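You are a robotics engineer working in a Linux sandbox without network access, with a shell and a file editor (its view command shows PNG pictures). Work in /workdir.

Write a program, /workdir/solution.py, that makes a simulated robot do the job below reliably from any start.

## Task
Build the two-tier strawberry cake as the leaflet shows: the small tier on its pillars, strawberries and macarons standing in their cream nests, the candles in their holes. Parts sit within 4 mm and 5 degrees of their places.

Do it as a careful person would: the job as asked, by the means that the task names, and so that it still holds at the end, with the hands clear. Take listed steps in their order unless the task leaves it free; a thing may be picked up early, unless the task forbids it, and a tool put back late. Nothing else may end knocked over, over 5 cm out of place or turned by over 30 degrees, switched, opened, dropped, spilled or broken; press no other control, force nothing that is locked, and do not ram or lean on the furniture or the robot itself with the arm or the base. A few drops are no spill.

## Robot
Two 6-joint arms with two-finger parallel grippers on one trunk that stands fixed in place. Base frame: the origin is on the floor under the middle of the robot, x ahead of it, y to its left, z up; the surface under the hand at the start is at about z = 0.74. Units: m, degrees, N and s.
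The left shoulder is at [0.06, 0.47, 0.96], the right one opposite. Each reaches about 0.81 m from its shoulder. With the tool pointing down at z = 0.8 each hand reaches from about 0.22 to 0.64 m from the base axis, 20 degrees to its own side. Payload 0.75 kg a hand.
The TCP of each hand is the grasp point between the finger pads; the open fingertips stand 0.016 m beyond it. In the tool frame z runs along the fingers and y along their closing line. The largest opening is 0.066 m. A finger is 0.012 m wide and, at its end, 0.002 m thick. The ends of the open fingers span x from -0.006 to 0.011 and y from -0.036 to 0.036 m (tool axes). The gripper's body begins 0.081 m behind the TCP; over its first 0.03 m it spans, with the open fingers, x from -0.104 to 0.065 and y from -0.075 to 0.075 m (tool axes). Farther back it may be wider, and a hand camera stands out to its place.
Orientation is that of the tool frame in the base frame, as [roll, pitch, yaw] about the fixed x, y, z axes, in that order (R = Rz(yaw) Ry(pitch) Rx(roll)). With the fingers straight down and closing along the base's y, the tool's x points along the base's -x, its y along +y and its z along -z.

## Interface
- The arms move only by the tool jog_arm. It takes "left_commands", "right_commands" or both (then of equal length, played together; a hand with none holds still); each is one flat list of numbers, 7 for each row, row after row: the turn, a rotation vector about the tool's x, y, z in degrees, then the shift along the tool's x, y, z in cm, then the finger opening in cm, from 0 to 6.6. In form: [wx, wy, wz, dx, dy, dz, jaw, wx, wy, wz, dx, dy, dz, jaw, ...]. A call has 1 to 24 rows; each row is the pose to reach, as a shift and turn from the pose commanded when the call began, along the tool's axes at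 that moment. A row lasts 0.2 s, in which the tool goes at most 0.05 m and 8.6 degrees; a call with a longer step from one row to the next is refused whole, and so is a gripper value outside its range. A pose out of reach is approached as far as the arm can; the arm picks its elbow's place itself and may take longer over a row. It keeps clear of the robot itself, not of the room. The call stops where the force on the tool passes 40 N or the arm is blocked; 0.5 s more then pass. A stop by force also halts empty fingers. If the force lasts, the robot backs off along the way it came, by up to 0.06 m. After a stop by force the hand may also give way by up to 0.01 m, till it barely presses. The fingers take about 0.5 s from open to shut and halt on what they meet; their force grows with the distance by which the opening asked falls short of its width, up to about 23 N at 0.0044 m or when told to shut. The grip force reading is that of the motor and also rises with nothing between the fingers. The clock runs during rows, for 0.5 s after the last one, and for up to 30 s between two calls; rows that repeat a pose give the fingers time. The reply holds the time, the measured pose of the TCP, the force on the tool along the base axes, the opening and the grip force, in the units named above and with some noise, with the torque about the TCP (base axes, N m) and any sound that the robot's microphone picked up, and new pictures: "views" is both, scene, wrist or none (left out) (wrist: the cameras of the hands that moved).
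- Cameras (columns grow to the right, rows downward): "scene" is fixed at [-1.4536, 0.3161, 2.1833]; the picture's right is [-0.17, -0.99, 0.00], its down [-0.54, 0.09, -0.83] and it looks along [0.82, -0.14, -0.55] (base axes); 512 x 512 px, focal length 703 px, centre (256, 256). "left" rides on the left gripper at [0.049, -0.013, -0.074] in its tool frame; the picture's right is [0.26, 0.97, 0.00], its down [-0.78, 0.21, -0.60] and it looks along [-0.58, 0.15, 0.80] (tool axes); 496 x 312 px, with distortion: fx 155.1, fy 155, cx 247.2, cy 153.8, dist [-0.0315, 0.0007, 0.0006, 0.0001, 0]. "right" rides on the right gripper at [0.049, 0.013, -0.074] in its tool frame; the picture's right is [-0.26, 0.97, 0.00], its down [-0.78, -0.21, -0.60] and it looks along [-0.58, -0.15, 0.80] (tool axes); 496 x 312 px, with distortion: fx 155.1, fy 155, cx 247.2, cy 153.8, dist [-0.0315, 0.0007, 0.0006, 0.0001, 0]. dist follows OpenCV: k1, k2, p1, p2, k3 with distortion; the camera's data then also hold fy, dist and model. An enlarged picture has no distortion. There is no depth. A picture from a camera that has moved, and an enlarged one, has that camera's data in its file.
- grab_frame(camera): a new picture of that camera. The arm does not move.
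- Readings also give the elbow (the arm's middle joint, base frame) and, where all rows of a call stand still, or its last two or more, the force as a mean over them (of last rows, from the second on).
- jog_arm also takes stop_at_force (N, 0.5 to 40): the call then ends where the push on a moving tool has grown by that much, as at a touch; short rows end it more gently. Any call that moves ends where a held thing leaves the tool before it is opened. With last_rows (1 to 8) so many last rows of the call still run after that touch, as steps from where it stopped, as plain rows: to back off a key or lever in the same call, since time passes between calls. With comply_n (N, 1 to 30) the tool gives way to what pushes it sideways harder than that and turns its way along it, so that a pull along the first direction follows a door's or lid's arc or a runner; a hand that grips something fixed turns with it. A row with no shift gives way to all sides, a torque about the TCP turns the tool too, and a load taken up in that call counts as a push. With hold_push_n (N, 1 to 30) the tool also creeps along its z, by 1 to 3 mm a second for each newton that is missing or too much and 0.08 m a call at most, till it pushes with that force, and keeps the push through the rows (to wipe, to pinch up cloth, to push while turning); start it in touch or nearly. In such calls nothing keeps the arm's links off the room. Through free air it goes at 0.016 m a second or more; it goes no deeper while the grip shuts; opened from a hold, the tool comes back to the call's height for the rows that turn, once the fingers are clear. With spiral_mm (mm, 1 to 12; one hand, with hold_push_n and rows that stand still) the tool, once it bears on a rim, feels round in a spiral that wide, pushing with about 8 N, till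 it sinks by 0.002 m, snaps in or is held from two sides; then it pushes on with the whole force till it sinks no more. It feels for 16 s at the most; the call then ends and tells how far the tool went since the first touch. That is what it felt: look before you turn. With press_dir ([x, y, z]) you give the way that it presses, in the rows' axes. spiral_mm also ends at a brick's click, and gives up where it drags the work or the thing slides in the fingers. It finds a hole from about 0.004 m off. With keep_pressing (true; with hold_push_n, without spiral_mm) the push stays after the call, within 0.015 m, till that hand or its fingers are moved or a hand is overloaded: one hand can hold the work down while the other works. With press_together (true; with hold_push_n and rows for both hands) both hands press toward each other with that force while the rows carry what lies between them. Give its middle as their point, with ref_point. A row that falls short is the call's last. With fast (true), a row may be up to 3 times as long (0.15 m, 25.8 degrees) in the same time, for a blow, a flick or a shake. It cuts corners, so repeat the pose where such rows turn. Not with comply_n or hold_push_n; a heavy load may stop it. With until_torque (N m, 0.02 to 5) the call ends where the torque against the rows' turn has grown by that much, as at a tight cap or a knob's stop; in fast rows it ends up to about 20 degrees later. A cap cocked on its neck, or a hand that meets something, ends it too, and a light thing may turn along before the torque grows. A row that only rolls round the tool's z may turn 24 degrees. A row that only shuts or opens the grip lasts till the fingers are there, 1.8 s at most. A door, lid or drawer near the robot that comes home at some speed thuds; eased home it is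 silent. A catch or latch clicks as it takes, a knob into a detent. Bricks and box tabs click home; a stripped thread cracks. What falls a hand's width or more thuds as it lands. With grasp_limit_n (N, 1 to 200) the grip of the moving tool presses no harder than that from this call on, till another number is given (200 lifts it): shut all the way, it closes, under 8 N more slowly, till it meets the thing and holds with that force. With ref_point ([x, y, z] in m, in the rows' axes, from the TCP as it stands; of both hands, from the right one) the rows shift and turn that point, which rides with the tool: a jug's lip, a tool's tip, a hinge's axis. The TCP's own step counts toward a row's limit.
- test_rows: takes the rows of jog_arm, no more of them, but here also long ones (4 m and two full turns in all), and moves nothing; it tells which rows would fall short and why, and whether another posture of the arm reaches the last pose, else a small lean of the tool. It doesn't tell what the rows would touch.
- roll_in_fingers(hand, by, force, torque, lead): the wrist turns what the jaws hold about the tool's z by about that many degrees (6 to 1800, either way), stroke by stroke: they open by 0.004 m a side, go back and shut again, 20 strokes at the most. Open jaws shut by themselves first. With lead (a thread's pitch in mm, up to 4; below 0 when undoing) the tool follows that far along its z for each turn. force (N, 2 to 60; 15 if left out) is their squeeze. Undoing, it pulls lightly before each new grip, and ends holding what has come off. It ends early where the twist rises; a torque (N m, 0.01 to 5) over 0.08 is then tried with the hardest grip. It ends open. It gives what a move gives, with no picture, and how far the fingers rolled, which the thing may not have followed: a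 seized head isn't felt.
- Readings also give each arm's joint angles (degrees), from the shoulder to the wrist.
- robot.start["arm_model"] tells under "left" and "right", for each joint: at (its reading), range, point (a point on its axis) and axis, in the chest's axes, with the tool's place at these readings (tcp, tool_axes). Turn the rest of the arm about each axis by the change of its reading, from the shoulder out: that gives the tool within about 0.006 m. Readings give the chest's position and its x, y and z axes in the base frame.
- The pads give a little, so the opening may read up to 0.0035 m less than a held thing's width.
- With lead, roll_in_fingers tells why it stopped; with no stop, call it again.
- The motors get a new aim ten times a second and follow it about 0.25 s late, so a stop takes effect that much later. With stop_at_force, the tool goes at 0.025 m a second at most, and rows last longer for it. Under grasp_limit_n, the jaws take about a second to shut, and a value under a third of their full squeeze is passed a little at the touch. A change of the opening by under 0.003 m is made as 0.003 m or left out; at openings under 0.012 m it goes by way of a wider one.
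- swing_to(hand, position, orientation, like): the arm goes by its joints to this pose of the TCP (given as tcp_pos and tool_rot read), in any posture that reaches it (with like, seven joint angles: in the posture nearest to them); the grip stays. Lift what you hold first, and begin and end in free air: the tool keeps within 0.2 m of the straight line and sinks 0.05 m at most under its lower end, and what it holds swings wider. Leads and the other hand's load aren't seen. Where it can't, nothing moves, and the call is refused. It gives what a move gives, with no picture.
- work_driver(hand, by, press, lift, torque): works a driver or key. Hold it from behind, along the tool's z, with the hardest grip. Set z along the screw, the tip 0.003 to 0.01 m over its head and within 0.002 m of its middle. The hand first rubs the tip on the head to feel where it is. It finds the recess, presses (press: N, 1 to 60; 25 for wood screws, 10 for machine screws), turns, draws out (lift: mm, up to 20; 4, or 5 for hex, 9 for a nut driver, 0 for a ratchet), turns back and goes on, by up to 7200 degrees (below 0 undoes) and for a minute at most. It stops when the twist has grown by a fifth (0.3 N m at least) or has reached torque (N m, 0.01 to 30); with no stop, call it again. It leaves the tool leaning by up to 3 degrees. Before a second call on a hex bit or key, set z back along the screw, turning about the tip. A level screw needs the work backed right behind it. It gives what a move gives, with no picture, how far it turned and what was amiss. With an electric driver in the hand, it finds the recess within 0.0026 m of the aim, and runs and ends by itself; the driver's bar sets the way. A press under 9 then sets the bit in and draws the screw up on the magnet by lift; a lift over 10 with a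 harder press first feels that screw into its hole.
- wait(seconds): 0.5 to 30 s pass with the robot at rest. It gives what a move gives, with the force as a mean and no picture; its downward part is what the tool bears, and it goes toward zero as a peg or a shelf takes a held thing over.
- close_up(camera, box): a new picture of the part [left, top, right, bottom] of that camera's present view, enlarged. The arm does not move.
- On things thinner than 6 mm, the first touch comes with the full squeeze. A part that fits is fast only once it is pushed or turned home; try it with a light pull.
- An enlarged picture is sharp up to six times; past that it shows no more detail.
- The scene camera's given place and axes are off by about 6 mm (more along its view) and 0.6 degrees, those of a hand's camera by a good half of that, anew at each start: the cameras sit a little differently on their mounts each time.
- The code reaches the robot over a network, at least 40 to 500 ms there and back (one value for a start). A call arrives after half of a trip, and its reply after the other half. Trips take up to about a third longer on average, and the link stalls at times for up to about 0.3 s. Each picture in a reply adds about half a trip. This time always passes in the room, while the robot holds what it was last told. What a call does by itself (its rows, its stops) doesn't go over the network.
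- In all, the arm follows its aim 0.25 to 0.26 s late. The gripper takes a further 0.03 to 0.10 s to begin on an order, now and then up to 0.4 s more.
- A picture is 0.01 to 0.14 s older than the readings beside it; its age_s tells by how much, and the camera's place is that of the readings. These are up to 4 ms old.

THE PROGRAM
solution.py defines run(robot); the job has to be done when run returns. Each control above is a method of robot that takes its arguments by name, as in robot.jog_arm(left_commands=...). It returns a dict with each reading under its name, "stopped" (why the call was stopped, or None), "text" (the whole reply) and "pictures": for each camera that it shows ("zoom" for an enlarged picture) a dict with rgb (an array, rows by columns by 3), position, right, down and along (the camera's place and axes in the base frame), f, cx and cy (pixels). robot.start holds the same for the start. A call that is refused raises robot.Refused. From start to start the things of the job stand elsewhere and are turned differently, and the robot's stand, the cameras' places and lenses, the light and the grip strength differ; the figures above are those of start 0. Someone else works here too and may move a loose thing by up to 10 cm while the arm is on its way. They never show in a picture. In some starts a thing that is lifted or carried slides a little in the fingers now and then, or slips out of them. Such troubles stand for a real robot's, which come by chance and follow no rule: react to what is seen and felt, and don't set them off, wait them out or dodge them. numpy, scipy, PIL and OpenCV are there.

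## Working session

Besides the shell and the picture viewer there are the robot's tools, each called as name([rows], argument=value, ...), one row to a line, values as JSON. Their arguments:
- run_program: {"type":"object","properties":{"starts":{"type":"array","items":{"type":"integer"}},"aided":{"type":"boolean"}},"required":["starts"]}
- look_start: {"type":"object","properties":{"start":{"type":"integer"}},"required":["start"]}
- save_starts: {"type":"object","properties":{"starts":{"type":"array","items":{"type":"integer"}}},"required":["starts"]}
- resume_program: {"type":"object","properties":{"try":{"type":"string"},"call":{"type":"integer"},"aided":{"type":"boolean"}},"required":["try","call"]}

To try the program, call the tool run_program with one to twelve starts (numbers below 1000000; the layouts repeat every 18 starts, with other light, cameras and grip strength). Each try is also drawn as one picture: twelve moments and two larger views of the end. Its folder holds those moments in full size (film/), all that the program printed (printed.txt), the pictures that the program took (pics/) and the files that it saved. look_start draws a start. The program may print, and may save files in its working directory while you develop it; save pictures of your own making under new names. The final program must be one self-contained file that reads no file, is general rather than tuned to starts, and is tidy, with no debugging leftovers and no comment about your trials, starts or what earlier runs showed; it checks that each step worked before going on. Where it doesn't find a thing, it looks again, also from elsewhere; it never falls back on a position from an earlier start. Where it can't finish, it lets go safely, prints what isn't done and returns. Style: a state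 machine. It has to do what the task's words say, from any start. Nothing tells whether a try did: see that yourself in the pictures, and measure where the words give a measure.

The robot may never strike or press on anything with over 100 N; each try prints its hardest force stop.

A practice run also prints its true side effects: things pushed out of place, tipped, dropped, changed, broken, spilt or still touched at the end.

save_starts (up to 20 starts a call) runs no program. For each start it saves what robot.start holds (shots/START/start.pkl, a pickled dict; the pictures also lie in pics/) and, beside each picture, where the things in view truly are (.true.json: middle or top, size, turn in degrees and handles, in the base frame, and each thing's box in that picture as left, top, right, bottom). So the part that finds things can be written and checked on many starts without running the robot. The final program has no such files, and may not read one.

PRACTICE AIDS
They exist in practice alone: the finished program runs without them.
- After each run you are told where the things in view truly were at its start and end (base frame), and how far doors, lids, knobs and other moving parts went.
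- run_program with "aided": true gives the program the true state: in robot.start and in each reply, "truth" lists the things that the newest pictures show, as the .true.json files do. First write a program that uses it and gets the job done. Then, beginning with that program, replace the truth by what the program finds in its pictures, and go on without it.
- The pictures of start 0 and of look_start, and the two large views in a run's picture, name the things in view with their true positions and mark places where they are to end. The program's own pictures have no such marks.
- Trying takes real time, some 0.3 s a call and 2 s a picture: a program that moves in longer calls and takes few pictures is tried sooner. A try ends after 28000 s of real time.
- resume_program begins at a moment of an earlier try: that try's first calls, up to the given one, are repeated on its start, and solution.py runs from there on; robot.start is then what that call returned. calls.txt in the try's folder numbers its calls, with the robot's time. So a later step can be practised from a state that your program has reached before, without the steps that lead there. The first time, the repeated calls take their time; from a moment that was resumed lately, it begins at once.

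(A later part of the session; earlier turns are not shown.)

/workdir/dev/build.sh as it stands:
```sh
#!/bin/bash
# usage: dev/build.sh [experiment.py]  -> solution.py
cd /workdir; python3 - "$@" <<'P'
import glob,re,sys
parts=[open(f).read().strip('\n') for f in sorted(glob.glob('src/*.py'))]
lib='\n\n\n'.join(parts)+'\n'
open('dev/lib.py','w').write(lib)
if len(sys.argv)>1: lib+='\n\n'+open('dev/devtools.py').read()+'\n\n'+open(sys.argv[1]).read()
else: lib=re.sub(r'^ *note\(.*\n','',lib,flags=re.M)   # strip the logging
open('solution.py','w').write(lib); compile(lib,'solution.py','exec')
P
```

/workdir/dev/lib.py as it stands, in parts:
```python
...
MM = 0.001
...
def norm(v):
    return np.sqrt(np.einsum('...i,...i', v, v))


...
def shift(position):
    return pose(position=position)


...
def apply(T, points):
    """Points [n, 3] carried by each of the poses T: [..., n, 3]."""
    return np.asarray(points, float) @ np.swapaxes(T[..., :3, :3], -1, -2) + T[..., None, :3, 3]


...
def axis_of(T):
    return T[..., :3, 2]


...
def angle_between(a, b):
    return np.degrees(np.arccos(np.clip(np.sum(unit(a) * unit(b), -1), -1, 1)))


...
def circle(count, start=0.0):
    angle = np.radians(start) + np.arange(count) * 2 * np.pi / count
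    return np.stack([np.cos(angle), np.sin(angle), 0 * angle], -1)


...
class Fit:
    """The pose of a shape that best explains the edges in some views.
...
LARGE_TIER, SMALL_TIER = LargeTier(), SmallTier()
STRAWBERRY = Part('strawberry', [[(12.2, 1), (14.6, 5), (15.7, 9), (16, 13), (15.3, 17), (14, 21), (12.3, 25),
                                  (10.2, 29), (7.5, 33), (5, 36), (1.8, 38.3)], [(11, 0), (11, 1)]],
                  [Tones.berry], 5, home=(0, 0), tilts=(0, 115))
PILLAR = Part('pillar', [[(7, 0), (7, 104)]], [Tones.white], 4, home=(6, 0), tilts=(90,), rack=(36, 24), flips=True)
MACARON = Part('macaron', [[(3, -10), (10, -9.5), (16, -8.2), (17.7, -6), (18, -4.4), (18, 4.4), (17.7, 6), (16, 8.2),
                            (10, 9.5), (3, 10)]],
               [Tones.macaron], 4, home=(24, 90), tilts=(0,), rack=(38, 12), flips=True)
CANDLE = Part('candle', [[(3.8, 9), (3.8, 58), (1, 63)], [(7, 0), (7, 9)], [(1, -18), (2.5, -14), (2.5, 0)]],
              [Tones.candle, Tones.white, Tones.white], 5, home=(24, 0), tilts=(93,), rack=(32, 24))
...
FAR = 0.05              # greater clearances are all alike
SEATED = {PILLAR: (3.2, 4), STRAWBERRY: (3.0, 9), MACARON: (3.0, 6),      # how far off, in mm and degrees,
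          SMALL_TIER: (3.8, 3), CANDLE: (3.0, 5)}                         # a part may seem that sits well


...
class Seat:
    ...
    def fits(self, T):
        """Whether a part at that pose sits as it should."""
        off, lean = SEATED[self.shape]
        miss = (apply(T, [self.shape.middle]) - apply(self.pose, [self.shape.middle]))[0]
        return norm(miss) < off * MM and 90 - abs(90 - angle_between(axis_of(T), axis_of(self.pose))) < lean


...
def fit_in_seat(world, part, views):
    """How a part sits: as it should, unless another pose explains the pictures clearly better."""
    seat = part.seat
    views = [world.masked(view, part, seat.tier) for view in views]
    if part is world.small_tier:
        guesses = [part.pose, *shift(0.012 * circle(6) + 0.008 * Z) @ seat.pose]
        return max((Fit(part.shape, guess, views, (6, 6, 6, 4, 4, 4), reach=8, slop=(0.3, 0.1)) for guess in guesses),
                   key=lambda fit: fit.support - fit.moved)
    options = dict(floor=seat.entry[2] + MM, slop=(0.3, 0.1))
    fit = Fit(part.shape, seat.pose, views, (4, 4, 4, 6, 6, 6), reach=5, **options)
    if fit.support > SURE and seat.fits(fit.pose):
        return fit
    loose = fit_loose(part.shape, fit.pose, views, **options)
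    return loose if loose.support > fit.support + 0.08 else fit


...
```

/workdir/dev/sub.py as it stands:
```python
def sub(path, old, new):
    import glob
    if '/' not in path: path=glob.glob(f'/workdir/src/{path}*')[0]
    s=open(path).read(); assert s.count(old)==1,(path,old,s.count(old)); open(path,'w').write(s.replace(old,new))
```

```bash
cd /workdir; cat src/60_search.py src/70_planning.py
```

```text
# ---------------------------------------------------------------------------
# Finding things in pictures
# ---------------------------------------------------------------------------

def directions(spacing):
    """Unit vectors all around, about that many degrees apart."""
    tilts = np.linspace(0, 180, int(180 / spacing) + 1)
    return np.vstack([np.sin(tilt) * circle(int(np.sin(tilt) * 360 / spacing) + 1) + np.cos(tilt) * Z
                      for tilt in np.radians(tilts)])


def likely_poses(shape, views, low, high, axes, cell):
    """Poses in a box, best first, at which the shape is filled with its colour and the space around it is not."""
    points = lattice(low - shape.size / 2 * np.array([1, 1, 0]), high + shape.size / 2, cell).astype(np.float32)
    colour = vote(views, shape.materials[0], points)
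    radius, z = shape.pieces[0].T
    centre = (z[0] + z[-1]) / 2 * Z
    rings = [(np.interp(level, z, radius), level * Z - centre) for level in np.linspace(z[0], z[-1], 9)[1:-1]]
    core = np.vstack([max(r - 0.003, 0.001) * circle(4, 40 * k) + at for k, (r, at) in enumerate(rings)])
    halo = np.vstack([(r + 0.009) * circle(4, 40 * k) + at for k, (r, at) in enumerate(rings)])
    promise = colour - 0.5 * ndimage.uniform_filter(colour, int((4 * radius.max() + 0.02) / cell))
    promise *= np.all((points >= low) & (points <= high), -1)
    seeds = np.argsort(-promise, axis=None)[:min(np.sum(promise > 0.25), 4000)]
    seeds = np.column_stack(np.unravel_index(seeds, promise.shape))
    frames = frame_along(axes)

    def mean_colour(offsets):
        cells = np.clip(seeds[:, None] + np.round(offsets / cell).astype(int), 0, np.array(colour.shape) - 1)
        return colour[cells[..., 0], cells[..., 1], cells[..., 2]].mean(1)

    scores = np.array([mean_colour(apply(T, core)) - 0.6 * mean_colour(apply(T, halo)) for T in frames])
    scores *= points[tuple(seeds.T)][:, 2] + apply(frames, core)[..., 2].min(1)[:, None] > TABLE - 0.004
    order = np.argsort(-scores.max(0))[:np.sum(scores.max(0) > 0.2)]
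    return shift(points[tuple(seeds[order].T)]) @ frames[scores.argmax(0)[order]] @ shift(-centre)


def best_views(views, shape, T, count=6):
    shown = [view for view in views if view.shows(apply(T, shape.skin)).mean() > 0.5]
    return sorted(shown, key=lambda view: norm(place_of(view.camera) - place_of(T)) / view.f)[:count]


def fit_at_home(shape, guess, views, reach=6.0):
    """Fit a part that stands as parts do at the start: in its rack, or upright on the table or the board."""
    return Fit(shape, guess, views, (5, 5, 0.7, 1, 1, 10), reach, floor=TABLE + (shape.rack.top if shape.rack else 0))


def fit_loose(shape, guess, views, **options):
    """Fit a part near a guess. A long one may point the other way, a roundish one any way."""
    def fit_from(start):
        return Fit(shape, start, views, (6, 6, 6, 25, 25, 25), reach=6, **options)

    fit = fit_from(guess)
    if shape.size < 0.03 and fit.support > CERTAIN:
        return fit
    core = np.mean(shape.pieces[0][[0, -1], 1]) * Z
    axes = directions(40) if shape.size < 0.03 else np.array([Z, -Z])
    turns = frame_along(axes[(axes[:, 2] >= 0) | (not shape.flips)])
    fits = sorted(map(fit_from, guess @ shift(core) @ turns @ shift(-core)), key=lambda fit: -fit.support)
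    return max(fits + [fit_from(fit.pose) for fit in fits[:(len(fits) + 1) // 2]], key=lambda fit: fit.support)


def fit_anyhow(world, shape, guess, views):
    """The part near a guess: at home if that explains the pictures about as well."""
    views = best_views(views, shape, guess)
    loose = fit_loose(shape, guess, views)
    middle = apply(loose.pose if loose.support > SURE else guess, [shape.middle])[0]
    height = shape.home if shape.rack else world.ground(middle)
    attitude = turn(2, heading(axis_of(loose.pose))) @ turn(1, shape.tilt)
    home = fit_at_home(shape, shift([*middle[:2], height]) @ attitude, views)
    if home.support + 0.06 > loose.support and not (shape.rack and world.cake.distance(middle) < 0.02):
        return Thing(shape, home.pose, home.support + 0.06, at_home=True)
    return Thing(shape, loose.pose, loose.support)


def find_parts(world, shape, views, low, high, count):
    """Up to count parts in a box that aren't known yet, the surest first."""
    def is_new(poses, plain):
        spheres = as_spheres(apply(poses, [shape.middle]))
        letdowns = np.sum(norm(spheres[..., :3] - np.reshape(world.phantoms, (-1, 3))) < 0.015, -1)
        return ((world.clearance(spheres, ignore=world.racks) > 0.4 * min(shape.pieces[0][:, 0].max(), 0.01))
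                & (world.clutter_clearance(spheres) > (-0.04 if plain else -0.012)) & (letdowns < 2))

    axes = np.vstack([Z, directions(14 if shape.size > 0.03 else 40)])
    poses = likely_poses(shape, views, low, high, axes, 0.005 if norm(high - low) > 0.5 else 0.004)
    poses, tried, parts = poses[is_new(poses, plain=shape is STRAWBERRY)], [], []
    while len(poses) and len(tried) < 2 * count + 6 and sum(part.support > CERTAIN for part in parts) < count:
        thing = fit_anyhow(world, shape, poses[0], views)
        thing.support *= is_new(thing.pose[None], plain=thing.support > CERTAIN)[0]
        tried.append(thing)
        middles = apply(poses, [shape.middle])[:, 0]
        poses = poses[(Thing(shape, poses[0]).distance(middles) > 0.012) & (thing.distance(middles) > 0.012)]
        parts = []
        for thing in sorted(tried, key=lambda thing: -thing.support):
            if thing.support > 0.6 and all(other.distance(thing.middle) > 0.004 for other in parts):
                parts.append(thing)
    return parts[:count]


def find_small_tier(world, views):
    """Its pose on the table."""
    poses = likely_poses(SMALL_TIER, views, np.array([0.2, -0.56, 0.775]), np.array([0.8, 0.56, 0.785]), Z[None], 0.008)
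    places = place_of(poses[world.cake.distance(place_of(poses)) > 0.05])
    for _ in range(4):
        if len(places):
            fit = fit_small_tier(shift([*places[0, :2], TABLE - SMALL_TIER.foot]), views)
            if fit.support > 0.5:
                return fit.pose
            places = places[norm(places - places[0]) > 0.03]
    raise Trouble('the small tier is nowhere to be seen')


def fit_small_tier(guess, views):
    """The dark holes and the pale handles tell how it is turned; then its edges are fitted."""
    views = best_views(views, SMALL_TIER, guess)
    guess = Fit(SMALL_TIER, guess, views, (8, 8, 1, 0.01, 0.01, 0.01), reach=8).pose
    poses = guess @ turn(2, np.arange(0, 360, 3))
    handles = np.array([[x, y, z] for x, z in ((81, -25), (-81, -25), (73, -48), (-73, -48)) for y in (-9, 0, 9)]) * MM
    score = (vote(views, Tones.hole, apply(poses, place_of(CANDLE_HOLES) - MM * Z)).mean(1)
             + vote(views, Tones.white, apply(poses, handles)).mean(1))
    return Fit(SMALL_TIER, poses[np.argmax(score)], views, (4, 4, 1, 0.3, 0.3, 5), reach=3)


def find_boards(views, cake):
    """The white board that the strawberries came on: the largest white patch that wood surrounds."""
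    cell = 0.005
    points = lattice((0.2, -0.6, TABLE + BOARD_HEIGHT), (0.8, 0.6, TABLE + BOARD_HEIGHT), cell)[:, :, 0]
    white = vote(views, Tones.white, points) + vote(views, Tones.berry, points) > 0.6
    white &= cake.distance(points) > 0.015
    labels, count = ndimage.label(ndimage.binary_opening(white, np.ones((7, 7))))
    boards = []
    for patch in (labels == k + 1 for k in range(count)):
        border = ndimage.binary_dilation(patch, iterations=4) & ~ndimage.binary_dilation(patch, iterations=2)
        if patch.sum() * cell ** 2 > 0.012 and np.mean(vote(views, Tones.wood, points[border]) > 0.4) > 0.65:
            centre, size, yaw = cv2.minAreaRect(np.float32(points[patch][:, :2]))
            half = np.array(size) / 2 / MM + 4
            boards.append(Thing(Block((*-half, 0), (*half, BOARD_HEIGHT / MM)), shift([*centre, TABLE]) @ turn(2, yaw)))
    return boards


def carve_clutter(world, views):
    """Space is free where a camera saw the table or a known thing through it. The rest is jars and the like."""
    free, things = GRID[..., 2] > TABLE + TALLEST, world.things[len(ROBOT_BODY):]
    for view in views:
        tones = Tones(view.rgb)
        known = np.any([view.cover(apply(thing.pose, thing.shape.skin)) for thing in things], 0)
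        ours = np.max([tones.white(), tones.icing(), tones.berry(), tones.macaron(), tones.candle()], 0)
        explained = ndimage.uniform_filter(np.float32(tones.wood() + known * ours > 0.5), 5)
        seen_through, shown = view.read_image(explained, GRID)
        free |= shown & (seen_through > 0.8)
    standing = ~free & (np.cumsum(~free, 2) > 0.6 * np.arange(1, free.shape[2] + 1))
    heights = ndimage.grey_opening((standing * (GRID[..., 2] - TABLE + GRID_CELL / 2)).max(2), 3)
    filled = GRID[..., 2] - TABLE < np.where(heights > 0.05, ndimage.grey_dilation(heights, 3), -1)[..., None]
    for tier in (world.cake, world.small_tier):
        filled &= norm((GRID - tier.middle)[..., :2]) > tier.shape.radius + 0.015
    return filled
# ---------------------------------------------------------------------------
# Choosing the arm, the grip and the way for a part
# ---------------------------------------------------------------------------

PAD = 0.003 * X         # the middle of the fingers' ends, in the tool frame
SPARE = 0.013           # how much wider than a part the fingers open beside it
STAND_OFF = 0.05
HOVER = 0.014
REGRIP = 4              # what it costs to set a part down on its way


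class Grips:
    """Ways to hold a shape: poses of the tool in its frame, with the widths held and what speaks against each."""

    def __init__(self, shape, *kinds):
        self.turns = shape.turns
        self.tool, self.width, self.cost = (np.concatenate(column) for column in zip(*kinds))

    def plain(self, limit):
        """The tool poses, widths and costs of the grips that cost less than a limit, from all sides."""
        keep, turns = self.cost < limit, self.turns[::2]
        return ((turns[:, None] @ self.tool[keep]).reshape(-1, 4, 4), np.tile(self.width[keep], len(turns)),
                np.tile(self.cost[keep], len(turns)))


def side_grips(shape, heights, tilts, depths, cost=0):
    """The fingers close across the part's axis. The first height and the first depth are the best."""
    height, tilt, roll, depth = combinations(np.array(heights) * MM, tilts, (0, 180), np.array(depths) * MM)
    tool = shift(np.outer(height, Z)) @ turn(1, 180 - tilt) @ turn(2, roll) @ shift(-np.outer(depth, Z) - PAD)
    cost += np.abs(height / MM - heights[0]) / 15 + np.abs(depth / MM - depths[0]) / 6 + ((tilt - 35) / 50) ** 2
    return tool, 2 * shape.radius_at(height), cost


def face_grips(depths):
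    side, depth = combinations((90, -90), np.array(depths) * MM)
    tool = turn(0, side) @ shift(-np.outer(depth, Z) - PAD)
    return tool, np.full(len(side), 0.02), np.abs(depth / MM - depths[0]) / 6


def handle_grips():
    """The fingers close on the edges of a handle; the hand leans outward, best with its camera over the tier."""
    side, lean, roll = combinations((0, 180), np.arange(0, 68, 7.5), (0, 180))
    tool = turn(2, side) @ shift([0.08125, 0, -0.035]) @ turn(1, 180 + lean) @ turn(2, roll) @ shift(-0.002 * Z - PAD)
    return tool, np.full(len(side), 0.028), roll / 120 + np.abs(lean - 45) / 60


GRIPS = {shape: Grips(shape, *kinds) for shape, *kinds in [
    (SMALL_TIER, handle_grips()),
    (PILLAR, side_grips(PILLAR, (88, 96), np.arange(15, 125, 7.5), (6, 12))),
    (STRAWBERRY, side_grips(STRAWBERRY, (16, 19), np.arange(0, 125, 7.5), (10, 12)),
     side_grips(STRAWBERRY, (19, 22), np.arange(45, 68, 3.75), (13.5,), cost=4),
     side_grips(STRAWBERRY, (13, 16), np.arange(75, 165, 7.5), (14,), cost=6)),
    (MACARON, face_grips((9, 11, 13)), side_grips(MACARON, (0,), np.arange(20, 161, 10), (11,), cost=4)),
    (CANDLE, side_grips(CANDLE, (38, 50), np.arange(15, 125, 7.5), (7, 13)))]}


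def way_back(tool):
    """The direction in which the open hand comes and goes: between backward and upward, along the fingers' faces."""
    back, across = Z - axis_of(tool), tool[..., :3, 1]
    return unit(back - across * np.sum(back * across, -1, keepdims=True))


def awkwardness(q):
    return (np.maximum(q[..., 1] - 64, 0) / 2 + np.maximum(40 - q[..., 2], 0) / 7 + np.maximum(28 - q[..., 4], 0) / 9
            + (q[..., 3] / 100) ** 2 + (q[..., 5] / 160) ** 4)


def stance_costs(world, arm, part, tools, widths, rise, ignore=()):
    """What speaks against each tool pose at a part: the open hand must come and go, the shut one rise and sink."""
    back, beside = way_back(tools), widths + SPARE
    moves = [(0 * back, beside), (0.016 * back, beside), (0.033 * back, beside),
             (STAND_OFF * back, beside + SPARE), (rise / 2 * Z + 0 * back, widths), (rise * Z + 0 * back, widths)]
    q = np.array([arm.solve(shift(step) @ tools) for step, _ in moves])
    good = np.flatnonzero(np.all(arm.within_limits(q) & (np.abs(q - q[0]).max(-1) < 45), 0))
    gaps, loose_gaps = np.full((2, len(tools)), -1.0)
    gaps[good] = loose_gaps[good] = FAR
    for k, (_, openings) in enumerate(moves):
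        spheres = body_spheres(arm, q[k, good], openings[good])
        gaps[good] = np.minimum(gaps[good], world.clearance(spheres, ignore=(part, *ignore)))
        if k < 4:
            gaps[good] = np.minimum(gaps[good], (part.distance(spheres[..., :3]) - spheres[..., 3]).min(-1) + MM)
        loose_gaps[good] = np.minimum(loose_gaps[good], world.clutter_clearance(spheres))
        good = good[(gaps[good] > MM) & (loose_gaps[good] > 0)]
    costs = np.full(len(tools), np.inf)
    eye_height = place_of(tools[good] @ arm.mount)[:, 2] - place_of(tools[good])[:, 2]
    costs[good] = (awkwardness(q[:, good]).max(0) + np.maximum(6 - gaps[good] / MM, 0) ** 2 / 4
                   + np.maximum(2 - loose_gaps[good] / 0.01, 0) ** 2 + np.maximum(-eye_height, 0) / 0.012)
    return costs


def best_stances(world, arm, part, rise, ignore=()):
    """For each grip: the least cost around the part's axis, and that tool pose in the part's frame."""
    grips, turns = GRIPS[part.shape], part.shape.turns
    local = turns[:, None] @ grips.tool
    costs = stance_costs(world, arm, part, (part.pose @ local).reshape(-1, 4, 4), np.tile(grips.width, len(turns)),
                         rise, ignore).reshape(len(turns), -1)
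    return costs.min(0), local[costs.argmin(0), np.arange(len(grips.tool))]


def rise_from(part):
    """How far a part must rise to come free."""
    return HOVER + (part.seat.depth if part.seat else 0.018 if part.at_home and part.shape.rack else 0.007)


class Move:
    """One arm takes a part to a seat."""

    def __init__(self, cost, arm, part, seat, part_pose, pick, place, width):
        self.cost, self.arm, self.part, self.seat = cost, arm, part, seat
        self.part_pose, self.pick, self.place, self.width = part_pose, pick, place, width
        self.goal = None                        # the tool's pose as it lets go
        tool = part_pose @ pick
        self.postures = arm.solve(shift(np.outer([STAND_OFF, 0], way_back(tool))) @ tool)       # before and at the part


def table_stages(world, part):
    """Free spots on the table, near a part and before the robot, with each way in which the part can rest there."""
    points = lattice((0.26, -0.44, TABLE + 0.004), (0.62, 0.44, TABLE + 0.004), 0.02).reshape(-1, 3)
    gaps = [thing.distance(points) for thing in world.things if thing is not part]
    room = np.minimum(np.min(gaps + [world.clutter_clearance(as_spheres(points[:, None]))], 0), 0.09)
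    wishes = part.middle[:2], (0.33, 0), (0.4, 0.25), (0.4, -0.25)
    spots = dict.fromkeys(np.argmax(room - 0.25 * norm(points[:, :2] - wish)) for wish in wishes)
    return [Seat(part.shape, None, shift([*points[k, :2], TABLE]) @ rest, 0) for k in spots for rest in part.shape.rests
            if room[k] > part.shape.size]


class Planner:
    """Plans moves in the world as it is now. It shuns the stances that have failed before."""

    def __init__(self, world):
        self.world, self.known = world, {}

    def stances(self, arm, part, T, rise):
        key = arm, T.tobytes(), rise, norm(part.middle - place_of(T)) < 0.2 and part
            costs, local = best_stances(self.world, arm, Thing(part.shape, T), rise, ignore=(part,))
            self.known[key] = costs + 3 * self.world.bad_luck(T @ local), local

    def direct(self, part, seat, source=None):
        """The best move of a part to a seat, from where it is or from another seat; None if there is none."""
        shape, starts, best = part.shape, [source.pose if source else part.pose], None
        if shape.flips:
            starts.append(starts[0] @ shift(2 * shape.middle) @ turn(0, 180))
        for arm, start in product(self.world.arms, starts):
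            place_costs, places = self.stances(arm, part, seat.pose, seat.depth + HOVER)
            if np.isfinite(place_costs).any():
                pick_costs, picks = self.stances(arm, part, start, source.depth + HOVER if source else rise_from(part))
                costs = GRIPS[shape].cost + pick_costs + place_costs
                k = np.argmin(costs)
                if costs[k] < cost_of(best):
                    best = Move(costs[k], arm, part, seat, start, picks[k], places[k], GRIPS[shape].width[k])
        return best

    def staged(self, part, seat, stages):
        """The first move of the best way to a seat over one or two stages, with the cost of the whole way."""
        last = {stage: cost_of(self.direct(part, seat, stage)) for stage in stages}
        good = sorted((stage for stage in stages if last[stage] < np.inf), key=last.get)[:8]
        moves = [move for move in (self.direct(part, stage) for stage in stages if stage is not part.seat) if move]
        for move in moves:
            detours = [cost_of(self.direct(part, stage, move.seat)) + REGRIP + last[stage] for stage in good]
            move.cost += REGRIP + min([last[move.seat], *detours])
        return min((move for move in moves if move.cost < np.inf), key=cost_of, default=None)


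def cost_of(plan):
    return plan.cost if plan else np.inf


def plan_filling(planner, seat, loose, handed_on, other_seats):
    """The next move toward filling a seat. Parts on the cake or in the way of the tiers are used up first."""
    cake = planner.world.cake

    def best(moves):
        return min(filter(None, moves), default=None, key=lambda move: (
            move.cost - 20 * max(0.35 - norm(move.part.middle[:2] - [0.35, cake.middle[1] - 0.05]), 0)
            - 8 * (cake.distance(move.part.middle) < 0.05)))

    moves = [planner.direct(part, seat) for part in loose + handed_on]
    for move in filter(None, moves[len(loose):]):
        move.cost += REGRIP
    move = best(moves)
    for stages in (lambda part: other_seats, lambda part: other_seats + table_stages(planner.world, part)):
        if cost_of(move) > 2 * REGRIP and not (move and move.part in handed_on):
            move = best([move, *(planner.staged(part, seat, stages(part)) for part in loose)])
    return move
```

```bash
cd /workdir; cat src/85_hauling.py
```

```text
# ---------------------------------------------------------------------------
# Moving the tiers: the small one by its handles, the large one by its pillars
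# ---------------------------------------------------------------------------

SMALL_TIER_MASS = 0.24
LEEWAY = 0.04           # how far from where it stood the large tier is left
CARRY_HEIGHT = 0.953    # of the small tier's top, clear of the pillars
AXLE = 0.032            # drawn by a handle, the small tier turns about a point this far beyond its middle
HANDLE_HEIGHT = 0.026   # of the grip on a handle, over the table
SPAN = 0.166            # from that grip to the foot of the other handle


class Haul:
    """One hand or both move a tier through some poses; to a seat, or along the table."""

    def __init__(self, tier, way, holds):
        self.tier, self.way, self.holds = tier, way, holds
        self.cost = sum(hold.cost for hold in holds)
        self.seat = None
        self.taken = False
        self.aim = way[0]                       # the pose that the hands are told to give the tier
        self.tools = {}                         # each tool's pose in the tier's frame

    def lead(self, *aims, speed=0.04, learn=0.0):
        way = passing([self.aim, *aims], speed)
        follow({arm: arm.joints_along(way @ tool) for arm, tool in self.tools.items()}, learn=learn)
        self.aim = aims[-1]
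        for hold in self.holds:
            check_hold(hold)

    def felt(self, corrections=np.eye(4)):
        """The tier's pose as the hands' poses tell it."""
        now, own = corrections @ [arm.tool for arm in self.tools], np.array(list(self.tools.values()))
        if len(own) == 1:
            return now[0] @ invert(own[0])
        now, own = (frame_along(ends[1] - ends[0], ends.mean(0)) for ends in (place_of(now), place_of(own)))
        return now @ invert(own)


def passing(way, speed):
    """The poses of the rows that lead through some poses."""
    return np.concatenate([blend(a, b, soft_shares(a, b, speed)) for a, b in zip(way, way[1:])])


def skid(way, axles):
    """How far some points of a tier go sideways along a way. That twists its handle out of a single hand."""
    path = passing(way, 0.1)
    return np.abs(np.sum(np.diff(apply(path, axles), axis=0) * path[1:, None, :3, 1], -1)).sum(0)


def holds_on(world, arm, tier, part, way, alone):
    """The best few ways in which a hand can hold a part of a tier all along a way."""
    picks, widths, costs = GRIPS[part.shape].plain(np.inf if part is tier else 0.3)
    local = invert(tier.pose) @ part.pose @ picks
    q = arm.solve(passing(way, 0.2)[:, None] @ local)
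    costs = np.where(arm.within_limits(q).all(0) & (np.abs(np.diff(q, axis=0)).max((0, 2)) < 15),
                     costs + awkwardness(q).max(0) + 2 * world.bad_luck(way[0] @ local), np.inf)
    if alone:
        costs += skid(way, -AXLE * np.outer(np.sign(local[:, 0, 3]), X)) / 0.02
    for end in (way[0], way[-1]):
        good = np.isfinite(costs)
        with world.supposing(tier, end):
            costs[good] += stance_costs(world, arm, part, end @ local[good], widths[good], 0) / 2
    best = np.argsort(costs)[:min(np.isfinite(costs).sum(), 12)]
    spheres = body_spheres(arm, q[::3, best], widths[best])
    gaps = np.minimum(world.clearance(spheres, ignore=world.stack(tier)), world.clutter_clearance(spheres)).min(0)
    return [Move(costs[k], arm, part, None, part.pose, picks[k], picks[k], widths[k]) for k in best[gaps > 0.003]]


def plan_haul(world, tier, way, arms):
    """The best holds for one hand or both; None if there are none."""
    parts = [tier] if tier is world.small_tier else [thing for thing in world.parts(PILLAR) if thing.seat]
    choices = []
    for arm in arms:
        choices.append([hold for part in parts for hold in holds_on(world, arm, tier, part, way, len(arms) == 1)])
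        if not choices[-1]:
            return None
    for holds in sorted(product(*choices), key=lambda holds: sum(hold.cost for hold in holds)):
        if len(holds) == 1 or fit_together(*holds):
            return Haul(tier, way, holds)


def fit_together(one, other):
    if norm(place_of(one.part_pose @ one.pick) - place_of(other.part_pose @ other.pick)) < 0.08:
        return False
    these, those = (body_spheres(hold.arm, hold.postures, hold.width + SPARE) for hold in (one, other))
    return spheres_apart(these, those.reshape(-1, 4)).min() > 0.025


def sliding_gap(world, tier, path):
    """How near a tier comes to other things as it slides along a path."""
    rim = as_spheres(apply(path, tier.shape.rim))
    rim[..., 2] = TABLE + 0.02
    gaps = [thing.distance(rim[..., :3] - low * Z).min(-1) for thing in world.things for low in (0, 0.014)
            if thing not in world.stack(tier)]
    return np.min(gaps + [world.clutter_clearance(rim) + 0.01], 0)


def slides_freely(world, tier, way):
    gaps = sliding_gap(world, tier, passing(way, 0.1))
    return gaps.min() > min(gaps[0] - MM, 0.008) and gaps[-1] > min(gaps[0], 0.012) - MM


def strain(world, seats, cakes):
    """For poses of the large tier: how hard the worst of some seats on it is to reach with a plain, steep grip."""
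    worst = np.zeros(len(cakes))
    for seat in seats:
        both = seat.shape is SMALL_TIER
        tools = seat.local @ GRIPS[seat.shape].plain(1 if both else 0.1)[0]
        tools = cakes[:, None] @ tools[angle_between(axis_of(tools), -Z) < (35 if both else 50)]
        costs = []
        for arm in world.arms:
            q = arm.solve(shift(np.outer([0, 0.04], Z))[:, None, None] @ tools)
            costs.append(np.where(arm.within_limits(q), awkwardness(q), 20).max(0).min(1))
        worst = np.maximum(worst, np.max(costs, 0) if both else np.min(costs, 0))
    return worst


def is_beyond(world, limit):
    return norm(place_of(world.cake.pose) - world.cake_origin) > limit + 0.005


def plan_shift(world, seats, limit):
    """Both hands slide the large tier, to within a limit of where it stood, so that they can reach some seats on it."""
    cake = world.cake
    offsets = lattice((-0.12, -0.06, 0), (0.04, 0.06, 0), 0.01).reshape(-1, 3)
    goals = shift(world.cake_origin + offsets[norm(offsets) <= limit] - place_of(cake.pose)) @ cake.pose
    gains = (strain(world, seats, shift(0.003 * X) @ cake.pose[None]) + 30 * is_beyond(world, limit)
             - strain(world, seats, shift(0.008 * X) @ goals) - norm(place_of(goals) - place_of(cake.pose)) / 0.07 - 1)
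    for goal in goals[np.argsort(-gains)[:min(np.sum(gains > 0), 60)]]:
        haul = slides_freely(world, cake, [cake.pose, goal]) and plan_haul(world, cake, [cake.pose, goal], world.arms)
        if haul:
            return haul


def at_height(T, height):
    return shift((height - place_of(T)[2]) * Z) @ T


def plan_carry(world, seat):
    tier = world.small_tier
    way = [tier.pose, at_height(tier.pose, CARRY_HEIGHT), at_height(seat.pose, CARRY_HEIGHT), seat.pose]
    haul = (seat.tier or sliding_gap(world, tier, seat.pose) > 0.008) and plan_haul(world, tier, way, world.arms)
    if haul:
        haul.seat = seat
        return haul


def table_poses(world, yaws):
    """Free poses of the small tier on the table before the robot, and how near each is to other things."""
    x, y, yaw = combinations(np.arange(0.25, 0.5, 0.015), np.arange(-0.34, 0.35, 0.02), yaws)
    poses = shift(np.column_stack([x, y, 0 * x + TABLE - SMALL_TIER.foot])) @ turn(2, yaw)
    gaps = sliding_gap(world, world.small_tier, poses)
    return poses[gaps > 0.012], gaps[gaps > 0.012]


def takeoffs(world, seat, sliding):
    """Carries of the small tier to a seat from other places on the table, the likeliest first."""
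    tier = world.small_tier
    poses, gaps = table_poses(world, heading(seat.pose[:3, 0]) + np.arange(-60, 61, 15))
    reach = np.max([norm(apply(poses, [0.16 * X, -0.16 * X]) - arm.shoulder).min(1) for arm in world.arms], 0)
    steps = place_of(poses) - place_of(tier.pose)
    past_cake = world.cake.distance(tier.middle + np.multiply.outer(np.linspace(0, 1, 8), steps)).min(0) < 0.03
    costs = (sliding * (norm(steps) + past_cake) + 5 * np.maximum(reach - 0.6, 0) + 3 * np.maximum(0.03 - gaps, 0)
             + angle_between(poses[:, :3, 0], seat.pose[:3, 0]) / 1000 + world.random.uniform(0, 0.03, len(poses)))
    costs += 9 * ((norm(steps) < 0.012) & (angle_between(poses[:, :3, 0], tier.pose[:3, 0]) < 8))

    def carry_from(start):
        with world.supposing(tier, start):
            return plan_carry(world, seat)

    for carry in filter(None, map(carry_from, poses[np.argsort(costs)[:60]])):
        carry.cost += sum(3 for miss in 0.005 * circle(3) if not carry_from(shift(miss) @ carry.way[0]))
        yield carry


def sliding_ways(world, start, goal):
    """First those of a trailer (turn, go straight, turn), then any with a detour."""
    for axle, backward in product(shift(np.outer([AXLE, -AXLE], X)), (0, 180)):
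        ends = place_of(np.array([start, goal]) @ axle)
        yield [start, *shift(ends) @ turn(2, heading(ends[1] - ends[0]) + backward) @ invert(axle), goal]
    angle = heading((goal @ invert(start))[:3, 0])
    for attempt in range(60):
        detour = np.append(world.random.normal(0, min(attempt // 2, 12) / 250, 2), 0)
        share = world.random.uniform(0, 1) if attempt > 1 else 0.5
        whole = angle - 360 * np.sign(angle) * (attempt % 2 and abs(angle) > 130)
        middle = shift((place_of(goal) - place_of(start)) / 2 + detour) @ start
        yield [start, middle @ turn(2, np.clip(share * whole, -170, 170)), goal]


def plan_slide(world, seat):
    """One hand slides the small tier to where both can take it to a seat."""
    tier, best = world.small_tier, None
    for carry in islice(takeoffs(world, seat, sliding=True), 12):
        if carry.cost < cost_of(best) > 6:
            ways = (way for way in sliding_ways(world, tier.pose, carry.way[0]) if slides_freely(world, tier, way))
            slides = (plan_haul(world, tier, way, [nearest_arm(world, tier.middle)]) for way in ways)
            for slide in islice(filter(None, slides), 5):
                slide.cost = slide.cost / 2 + carry.cost
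                best = min(best, slide, key=cost_of)
    return best


def plan_small_tier(world, seat, fussy):
    """Carry the small tier to its seat, or slide it first. If it can't face as the leaflet shows, it faces backward."""
    for _ in range(2):
        carry = plan_carry(world, seat)
        slide = cost_of(carry) > fussy and not world.small_tier.seat and plan_slide(world, seat)
        if carry or slide:
            return min(carry, slide, key=cost_of)
        seat.local = seat.local @ turn(2, 180)


def plan_room(world, seat):
    """Slide the large tier so that the hands find room to take the small one. Returns that haul, and where the small
    tier is to go then: to its seat, or to a place on the table if the large one has to come back first."""
    cake = world.cake
    stages = [Seat(SMALL_TIER, None, carry.way[0], 0) for carry in islice(takeoffs(world, seat, sliding=False), 8)]
    stages.sort(key=lambda stage: -sliding_gap(world, world.small_tier, stage.pose))
    for distance, target in [(LEEWAY, seat), *product((0.08, 0.11, 0.14), stages[:2])]:
        for offset in distance * circle(8)[[0, 1, 7, 2, 6, 3, 5, 4]]:
            goal = shift(world.cake_origin + offset - place_of(cake.pose)) @ cake.pose
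            haul = (strain(world, [seat], goal[None])[0] < 5 and slides_freely(world, cake, [cake.pose, goal])
                    and plan_haul(world, cake, [cake.pose, goal], world.arms))
            with world.supposing(cake, shift(-0.15 * offset) @ goal):
                if haul and plan_small_tier(world, target, fussy=99):
                    return haul, target
    return None, seat


def take_tier(world, haul):
    for arm in world.arms:
        world.travel(arm, PARK)
    for hold in haul.holds:
        come_near(world, hold)
    for hold in haul.holds:
        close_on(hold)
        haul.tools[hold.arm] = invert(grip_of(hold) @ invert(hold.part.pose) @ haul.tier.pose)
    haul.aim, haul.taken = haul.felt(), True


def slide_tier(world, haul):
    """The small tier is eased up a little. The large one drags, so each leg makes up for the last one's lag."""
    if haul.tier is world.small_tier:
        for goal in haul.way[1:]:
            haul.lead(shift(MM * Z) @ goal)
    else:
        for goal in blend(*haul.way, np.array([0.35, 0.7, 1])):
            lag = as_nudge(invert(haul.felt()) @ haul.aim) * [1, 1, 0, 0, 0, 1]
            haul.lead(goal @ nudge(np.clip(lag, -10, 10)))


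def carry_tier(haul, goal):
    """Up, across and down to a goal."""
    unseat(haul.tier)
    for arm in haul.tools:
        arm.load = SMALL_TIER_MASS / 2
    for T in (haul.aim, goal):
        haul.lead(at_height(T, CARRY_HEIGHT), speed=0.06, learn=0.3)
    haul.lead(goal, learn=0.4)


def lay_down(world, haul, arm):
    """The small tier hangs from one hand: stand it on its other handle and tip it flat, on the spot if it leans."""
    tool, goal = haul.tools[arm], haul.way[0]
    haul.tools = {arm: tool}
    world.travel(world.other(arm), PARK)
    offset = place_of(invert(goal) @ arm.tool) - place_of(tool)
    leans = norm(offset[:2]) < 0.03 and offset[2] < 0.13
    first = np.arcsin((offset[2] + HANDLE_HEIGHT) / SPAN) if leans else np.pi / 2
    tilts = first - ease(np.linspace(0, 1, 20)) * max(first - 0.6, 0)
    inward = np.outer((np.cos(first) if leans else 1) - np.cos(tilts), -np.sign(tool[0, 3]) * X)
    arc = shift(SPAN * (inward + np.outer(np.sin(tilts), Z)) - HANDLE_HEIGHT * Z) @ tool
    if not leans:
        arm.load = SMALL_TIER_MASS
        goal = hang_over_table(world, arm, goal, np.array([tool, arc[-1], arc[10], arc[0]]))
        arm.glide(goal @ arc[0], speed=0.03)
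    arm.load = SMALL_TIER_MASS / 2
    arm.follow(arm.joints_along(goal @ arc))
    arm.glide(goal @ tool, speed=0.03)
    haul.way = [goal]


def hang_over_table(world, arm, start, tools):
    """Take the hanging tier over the freest place, such as near its start, where the hand can have some poses in its
    frame; returns that place."""
    inward = -np.sign(tools[0, 0, 3]) * X
    x, y, yaw = combinations(np.arange(-0.14, 0.15, 0.02), np.arange(-0.14, 0.15, 0.02), np.arange(-60, 61, 15))
    poses = np.concatenate([start @ shift(np.column_stack([x, y, 0 * x])) @ turn(2, yaw),
                            table_poses(world, np.arange(0, 360, 15))[0]])
    q = arm.solve(poses[:, None] @ tools)
    poses, q = (each[arm.within_limits(q).all(1)] for each in (poses, q))
    gaps = np.minimum(*(sliding_gap(world, world.small_tier, poses @ shift(by * inward)) for by in (0, 0.04)))
    costs = norm(q[:, -1] - arm.q) / 100 + awkwardness(q).max(1) / 2 + 100 * np.maximum(0.025 - gaps, 0)
    for k, height in product(np.argsort(costs)[:200], CARRY_HEIGHT + np.array([-0.035, 0, 0.06, 0.1])):
        way = passing([arm.tool, *(at_height(T, height) for T in (arm.tool, poses[k] @ tools[-1]))], 0.03)
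        swept = world.clearance(as_spheres(place_of(way)[:, None] - SPAN / 2 * Z, 0.07), ignore=(world.small_tier,))
        hand = body_spheres(arm, q[k])
        room = min(world.clearance(hand, ignore=(world.small_tier,)).min(), world.clutter_clearance(hand).min())
        if room > 0.008 and swept.min() >= min(swept[0] - MM, 0) and arm.within_limits(arm.solve(way), slack=3).all():
            arm.follow(arm.joints_along(way))
            return poses[k]
    raise Trouble('there is no place to lay the small tier down')


def sight_hands(world, haul):
    """The corrections of the hands' poses that their views of the large tier call for."""
    haul.tier.pose = haul.felt()
    for arm in haul.tools:
        try:
            yield anchor(world, arm, world.cake, place_of(arm.tool) - 0.06 * Z)
        except Astray:
            yield np.eye(4)


def line_up_tier(haul, hover, corrections):
    """Come straight down to a pose over the pillars again and again, till both hands are there."""
    for attempt in range(5):
        felt = haul.felt(corrections)
        miss = as_nudge(invert(hover) @ felt)
        note('tier line', miss)
        if attempt and np.all(np.abs(miss) < np.array([0.6, 0.6, 1.5, 9, 0.7, 0.6]) * (1 + attempt / 4)):
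            return
        haul.lead(*shift([[-0.008, 0, 0.013], [0, 0, 0.013], [0, 0, 0]]) @ hover @ invert(felt) @ haul.aim)


def seat_tier(world, haul):
    """Set the mouths of the sockets lightly on the pillars; they take the tier in as the fingers let go."""
    seat, corrections, drift = haul.seat, np.array(list(sight_hands(world, haul))), np.zeros(3)
    for attempt in range(4):
        line_up_tier(haul, shift((seat.depth + 0.007) * Z - drift) @ seat.pose, corrections)
        hover = haul.aim
        haul.lead(shift(-0.006 * Z) @ hover)
        miss = (place_of(haul.felt(corrections)) - place_of(seat.pose)) * [1, 1, 0]
        note('tier down', drift / MM, (place_of(haul.felt(corrections)) - place_of(seat.pose)) / MM)
        if norm(miss) < (1.1 + 0.3 * attempt) * MM or attempt == 3:
            break
        drift += 0.7 * miss
        haul.lead(hover)


def leave_tier(world, haul):
    felt = haul.felt()
    level = shift([*place_of(felt)[:2], place_of(haul.way[0])[2]]) @ turn(2, heading(felt[:3, 0]))
    if haul.seat and haul.seat.tier and norm(place_of(felt) - place_of(haul.seat.pose)) < 0.04:
        haul.tier.seat, level = haul.seat, haul.seat.pose
    world.move(haul.tier, level)
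    for arm in haul.tools:
        arm.load = 0.0
    send({arm: [arm.resting_aim()] * 2 for arm in haul.tools})
    for arm in haul.tools:
        arm.jaw = arm.width + SPARE
    send({arm: [arm.aim] * 5 for arm in haul.tools})
    for arm in haul.tools:
        retreat(arm, arm.tool)
    haul.tools = {}
```

```bash
cd /workdir/dev; cat > /tmp/ed.py <<'P'
from sub import sub
sub('55', """SEATED = {PILLAR: (3.2, 4), STRAWBERRY: (3.0, 9), MACARON: (3.0, 6),      # how far off, in mm and degrees,
          SMALL_TIER: (3.8, 3), CANDLE: (3.0, 5)}                         # a part may seem that sits well
""", """SEATED = {PILLAR: (4.0, 3.2, 4), STRAWBERRY: (3.3, 3.0, 9),     # how far a part that sits well may seem to be off:
          MACARON: (3.3, 3.0, 6), CANDLE: (4.0, 3.0, 5),        # sideways and in height (mm), and its lean (degrees)
          SMALL_TIER: (3.6, 3.6, 3)}
""")
sub('55', """        off, lean = SEATED[self.shape]
        miss = (apply(T, [self.shape.middle]) - apply(self.pose, [self.shape.middle]))[0]
        return norm(miss) < off * MM and 90 - abs(90 - angle_between(axis_of(T), axis_of(self.pose))) < lean
""", """        miss = (apply(T, [self.shape.middle]) - apply(self.pose, [self.shape.middle]))[0] / MM
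        lean = 90 - abs(90 - angle_between(axis_of(T), axis_of(self.pose)))
        return np.all(np.less([norm(miss[:2]), abs(miss[2]), lean], SEATED[self.shape]))
""")
sub('65', """    if part is world.small_tier:
        guesses = [part.pose, *shift(0.012 * circle(6) + 0.008 * Z) @ seat.pose]
""", """    if part is world.small_tier:
        fit = Fit(part.shape, part.pose, views, (2, 2, 2, 1, 1, 0.5), reach=4, slop=(0.3, 0.1))
        if seat.part and fit.support > 0.55 and seat.fits(fit.pose):
            return fit
        guesses = [part.pose, *shift(0.012 * circle(6) + 0.008 * Z) @ seat.pose]
""")
P
python3 /tmp/ed.py 2>&1 || (cp /tmp/ed.py ./ed_tmp.py; python3 ed_tmp.py; rm ed_tmp.py); grep -n "SEATED" ../src/*.py; cat p.sh; ls ../runs | tail -12
```

```text
Traceback (most recent call last):
  File "/tmp/ed.py", line 1, in <module>
    from sub import sub
ModuleNotFoundError: No module named 'sub'
../src/55_world.py:10:SEATED = {PILLAR: (4.0, 3.2, 4), STRAWBERRY: (3.3, 3.0, 9),     # how far a part that sits well may seem to be off:
../src/55_world.py:54:        return np.all(np.less([norm(miss[:2]), abs(miss[2]), lean], SEATED[self.shape]))
#!/bin/bash
# usage: p.sh START [from-call] [all]
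f=$(ls -d /workdir/runs/*_start$1 | tail -1)/dbg.txt
python3 - "$f" "${2:-0}" "${3:-}" "${4:-99999}" <<'Q'
import sys,re
lo=int(sys.argv[2]); hi=int(sys.argv[4]); mode=sys.argv[3]; n=0; out=[]
for l in open(sys.argv[1]):
    m=re.search(r'\[(\d+)\]',l[:40])
    if m and not l.startswith('   '): n=int(m[1])
    if not lo<=n<=hi: continue
    l=l.rstrip()[:150]
    if mode!='all' and l.startswith(' ['):
        s=re.search(r'sup ([\d.]+)',l)
        if not(s and float(s[1])<.55 or re.search(r'seat again|tier down|found.*err [1-9]\d|found.*tilt|cal ',l) or mode and re.search(mode,l)): continue
    if l.startswith('   TRUE') and out and out[-1].startswith(('MOVE','   TRUE')): out[-1]+=' |'+l[7:]; continue
    out.append(l)
print('\n'.join(out))
Q
054_start17
054_start19
054_start24
054_start28
055_start21
055_start25
055_start30
055_start31
055_start37
055_start42
055_start46
055_start47
```

```bash
cd /workdir; dev/p.sh 25 126 'line|TROUBLE|STATE' 330 | cut -c1-170 | head -60
```

```text
MOVE [126] t274 pillar right c0.4 (633,-186,797) -> (486,92,815) tilt 45/45
 [141] line [ -0.5  -4.1 -85.4] 1.7765
 [147] line [  0.4  -1.1 -59.2] 0.4813
 [156] line [  2.6  -1.  -55.1] 0.8113
 [163] line [ -2.7   0.8 -55.7] 0.7619
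 [172] line [  1.9   1.7 -53.7] 0.215
 [182] line [  0.6  -1.9 -58.9] 0.4944
 [187] line [  0.6   2.9 -53.8] 0.2097
TROUBLE [190] insert the pillar could not be lined up with its seat ['insert', 'line_up']
>recover [190] t422
>recover_held [190] t422
 [197] line [  1.1  -1.9 -80.6] 0.6085
 [202] line [ -1.3   1.2 -62.7] 0.8663
 [209] line [  1.5  -4.3 -57.7] 0.6144
 [220] line [ -0.6   2.6 -58.9] 0.3544
 [226] line [  0.9  -1.7 -55.8] 0.3367
 [236] line [  1.2   0.6 -56.8] 0.3029
   TRUE [ 0.1 -0.3 -0. ] 0
MOVE [249] t529 pillar right c0.0 (663,-338,798) -> (495,32,815) tilt 30/29
 [266] line [ -0.9  -1.3 -79.1] 0.4162
 [274] line [  0.6   0.8 -56. ] 0.6699
 [280] line [  2.6  -0.1 -55. ] 0.2014
 [288] line [ -1.4  -3.6 -59.2] 0.717
 [298] line [  1.8   3.9 -55.3] 0.5408
 [306] line [ -1.4  -0.9 -58.2] 0.2189
 [311] line [  2.5  -2.6 -58. ] 0.3736
TROUBLE [315] insert the pillar could not be lined up with its seat ['insert', 'line_up']
>recover [315] t679
>recover_held [315] t679
 [322] line [  0.4   0.2 -84.4] 0.0993
```

```bash
cd /workdir; dev/p.sh 25 147 all 190 | cut -c1-160 | head -50; sed -n 1,60p dev/off.py
```

```text
 [147] anchor left sup 0.80 [424] [339] [ 0.1 -0.1  0.6 -0.2  0.1  0. ]
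 [147] grip sup 0.87 [90 99] [84 81] [-0.1  0.2  0.6 -0.2  0.3  0.1]
 [147] line [  0.4  -1.1 -59.2] 0.4813
 [154] anchor right sup 0.75 [204] [153] [ 0.8 -0.3 -0.1  0.1 -0.2  0.1]
 [156] anchor left sup 0.81 [422] [341] [ 0.1 -0.1  0.6 -0.2  0.1 -0. ]
 [156] grip sup 0.91 [90 98] [83 89] [-1.  -0.8  1.   0.2  0.5 -0.1]
 [156] line [  2.6  -1.  -55.1] 0.8113
 [161] anchor right sup 0.75 [209] [157] [-0.3 -0.5 -0.7  0.1 -0.2  0. ]
 [163] anchor left sup 0.80 [413] [332] [ 0.4 -0.2  0.6 -0.2  0.1 -0. ]
 [163] grip sup 0.84 [91 96] [76 82] [ 1.4  0.5 -0.3 -0.2 -0.7  0.1]
 [163] line [ -2.7   0.8 -55.7] 0.7619
 [170] anchor right sup 0.74 [206] [153] [-0.  -0.4 -0.2  0.  -0.1  0. ]
 [172] anchor left sup 0.81 [420] [339] [ 0.2 -0.   0.5 -0.1  0.1 -0.1]
 [172] grip sup 0.87 [90 98] [79 85] [-0.5 -0.1 -0.9  0.2 -0.1 -0.1]
 [172] line [  1.9   1.7 -53.7] 0.215
 [180] anchor right sup 0.73 [192] [141] [-0.2 -1.2 -0.6 -0.  -0.2  0. ]
 [182] anchor left sup 0.79 [419] [333] [ 0.1 -0.1  0.5 -0.1  0.1 -0. ]
 [182] grip sup 0.93 [90 98] [88 87] [-0.3  0.2  0.2 -0.   0.6  0. ]
 [182] line [  0.6  -1.9 -58.9] 0.4944
 [185] anchor right sup 0.73 [207] [152] [ 0.2  0.6 -0.2  0.2 -0.2  0.1]
 [187] anchor left sup 0.80 [422] [338] [ 0.2 -0.1  0.5 -0.1  0.1 -0. ]
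 [187] grip sup 0.88 [ 90 100] [79 89] [ 0.8 -0.4  1.6  0.1 -0.6 -0.1]
 [187] line [  0.6   2.9 -53.8] 0.2097
TROUBLE [190] insert the pillar could not be lined up with its seat ['insert', 'line_up']
>recover [190] t422
>recover_held [190] t422
import pickle,sys,glob,time,os
sys.path.insert(0,'/workdir/dev'); from lib import *; from mont import mont
np.set_printoptions(precision=2,suppress=True,linewidth=200)
def stream(run,start=''):
    f=open(glob.glob(f'/workdir/runs/{run:03d}_start{start}*/log.pkl')[0],'rb')
    while True:
        try: yield pickle.load(f)
        except Exception: return
def unpack(d):
    v=View.__new__(View); v.__dict__=dict(d); v.rgb=np.float32(cv2.imdecode(d['rgb'],1))/150; v.clear=cv2.imdecode(d['clear'],0); return v
def draw(v,shape=None,T=None,im=None,col=(0,255,0),z=2):
    if im is None:
        im=np.clip(v.rgb*200,0,255).astype(np.uint8)[...,::-1].copy(); c,_=cv2.findContours(v.clear,cv2.RETR_LIST,cv2.CHAIN_APPROX_NONE); cv2.drawContours(im,c,-1,(0,200,255),1); im=cv2.resize(im,None,fx=z,fy=z,interpolation=cv2.INTER_CUBIC)
    if shape is not None:
        cam=invert(T)@v.camera; p,n,k=shape.outline(place_of(cam))
        for u in v.project(p,cam)[0]:
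            if np.abs(u).max()<2000: cv2.circle(im,tuple(np.round((u*z-.5)*16).astype(int)),14,col,-1,cv2.LINE_AA,4)
    return im
def truth(r,name): return [t for t in r['truth'] if name in t['name']]
def show(ims,cols,size=None):
    mont(ims,cols,'/workdir/dev/m.png',size)
if os.path.exists('/workdir/dev/m.png'): os.remove('/workdir/dev/m.png')
def rect(v,O,u,w,us,ws,ppm=6,grid=10):
    U,W=np.meshgrid(np.arange(us[0],us[1],1/ppm),np.arange(ws[1],ws[0],-1/ppm))
    px,_=v.project(O+U[...,None]*MM*u+W[...,None]*MM*w); im=np.clip(v.sample(v.rgb,px)*200,0,255).astype(np.uint8)[...,::-1].copy(); ov=im.copy()
    for a in range(-300,301,grid):
        x=int(round((a-us[0])*ppm)); y=int(round((ws[1]-a)*ppm))
        cv2.line(ov,(x,0),(x,9999),(0,255,255),1); cv2.line(ov,(0,y),(9999,y),(0,255,255),1)
        cv2.putText(im,str(a),(x+1,10),0,.35,(0,0,0),1); cv2.putText(im,str(a),(1,y-1),0,.35,(0,0,0),1)
    return cv2.addWeighted(im,.78,ov,.22,0)
def side(v,O,us,ws,ppm=6,grid=10):
    u=unit(np.cross(O-place_of(v.camera),Z)); return rect(v,O,u,Z,us,ws,ppm,grid)
SHAPES={s.name:s for s in (LARGE_TIER,SMALL_TIER,*PARTS)}
def fits(run,start,what='',lo=0,hi=1e9):
    return [(e[2],e[1],SHAPES[e[3]],e[4],[unpack(d) for d in e[6]],e[5]) for e in stream(run,start) if e[0]=='fit' and any(e[2].startswith(x) for x in what.split(',')) and lo<=e[1]<=hi]
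def viewsets(run,start,lo=0,hi=1e9):
    return [(e[1],[unpack(d) for d in e[2]]) for e in stream(run,start) if e[0]=='views' and lo<=e[1]<=hi]
def calls(run,start,lo=0,hi=1e9):
    return [e[1:] for e in stream(run,start) if e[0]=='call' and lo<=e[1]<=hi]
def crop(v,sh,T,label='',size=330):
    im=draw(v,sh,T); u=v.project(apply(T,sh.skin))[0]*2; c=(u.min(0)+u.max(0))/2; h=min(np.ptp(u,axis=0).max()*.62+12,max(im.shape[:2])/2)
    c=np.clip(c,0,im.shape[1::-1]); k=size/(2*h); im=cv2.warpAffine(im,np.array([[k,0,size/2-k*c[0]],[0,k,size/2-k*c[1]]]),(size,size),flags=cv2.INTER_AREA if k<1 else cv2.INTER_LINEAR)
    cv2.putText(im,label,(3,14),0,.5,(255,255,0),1); return im
import lib as _lib, types
def restore(run,start,name):
    import gzip
    class U(pickle.Unpickler):
        def persistent_load(s,k): return None if k=='RB' else eval(k,vars(_lib))
    return U(gzip.open(glob.glob(f'/workdir/runs/{run:03d}_start{start}*/cp_{name}.pkl')[0],'rb')).load()[1]
def cmap(w,k=4):
    H=(w.clutter<0).sum(2); im=cv2.resize(cv2.applyColorMap(np.clip(H*15,0,255).astype(np.uint8),cv2.COLORMAP_JET)[::-1,::-1],None,fx=k,fy=k,interpolation=cv2.INTER_NEAREST)
    for th in w.things[3:]: cv2.circle(im,(int((.755-th.middle[1])*k*100),int((.945-th.middle[0])*k*100)),int(getattr(th.shape,'radius',.003)*k*100),(255,255,255),1)
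    return im
_lib.note=lambda *a:None
```

```bash
cd /workdir; dev/build.sh; wc -l solution.py; grep -n "note\|truth\|open(" solution.py | head; awk 'length>120' solution.py | wc -l; python3 -m pyflakes solution.py 2>&1 | head -5; cp solution.py dev/final_a.py
```

```text
2713 solution.py
0
python3.13: No module named pyflakes
```

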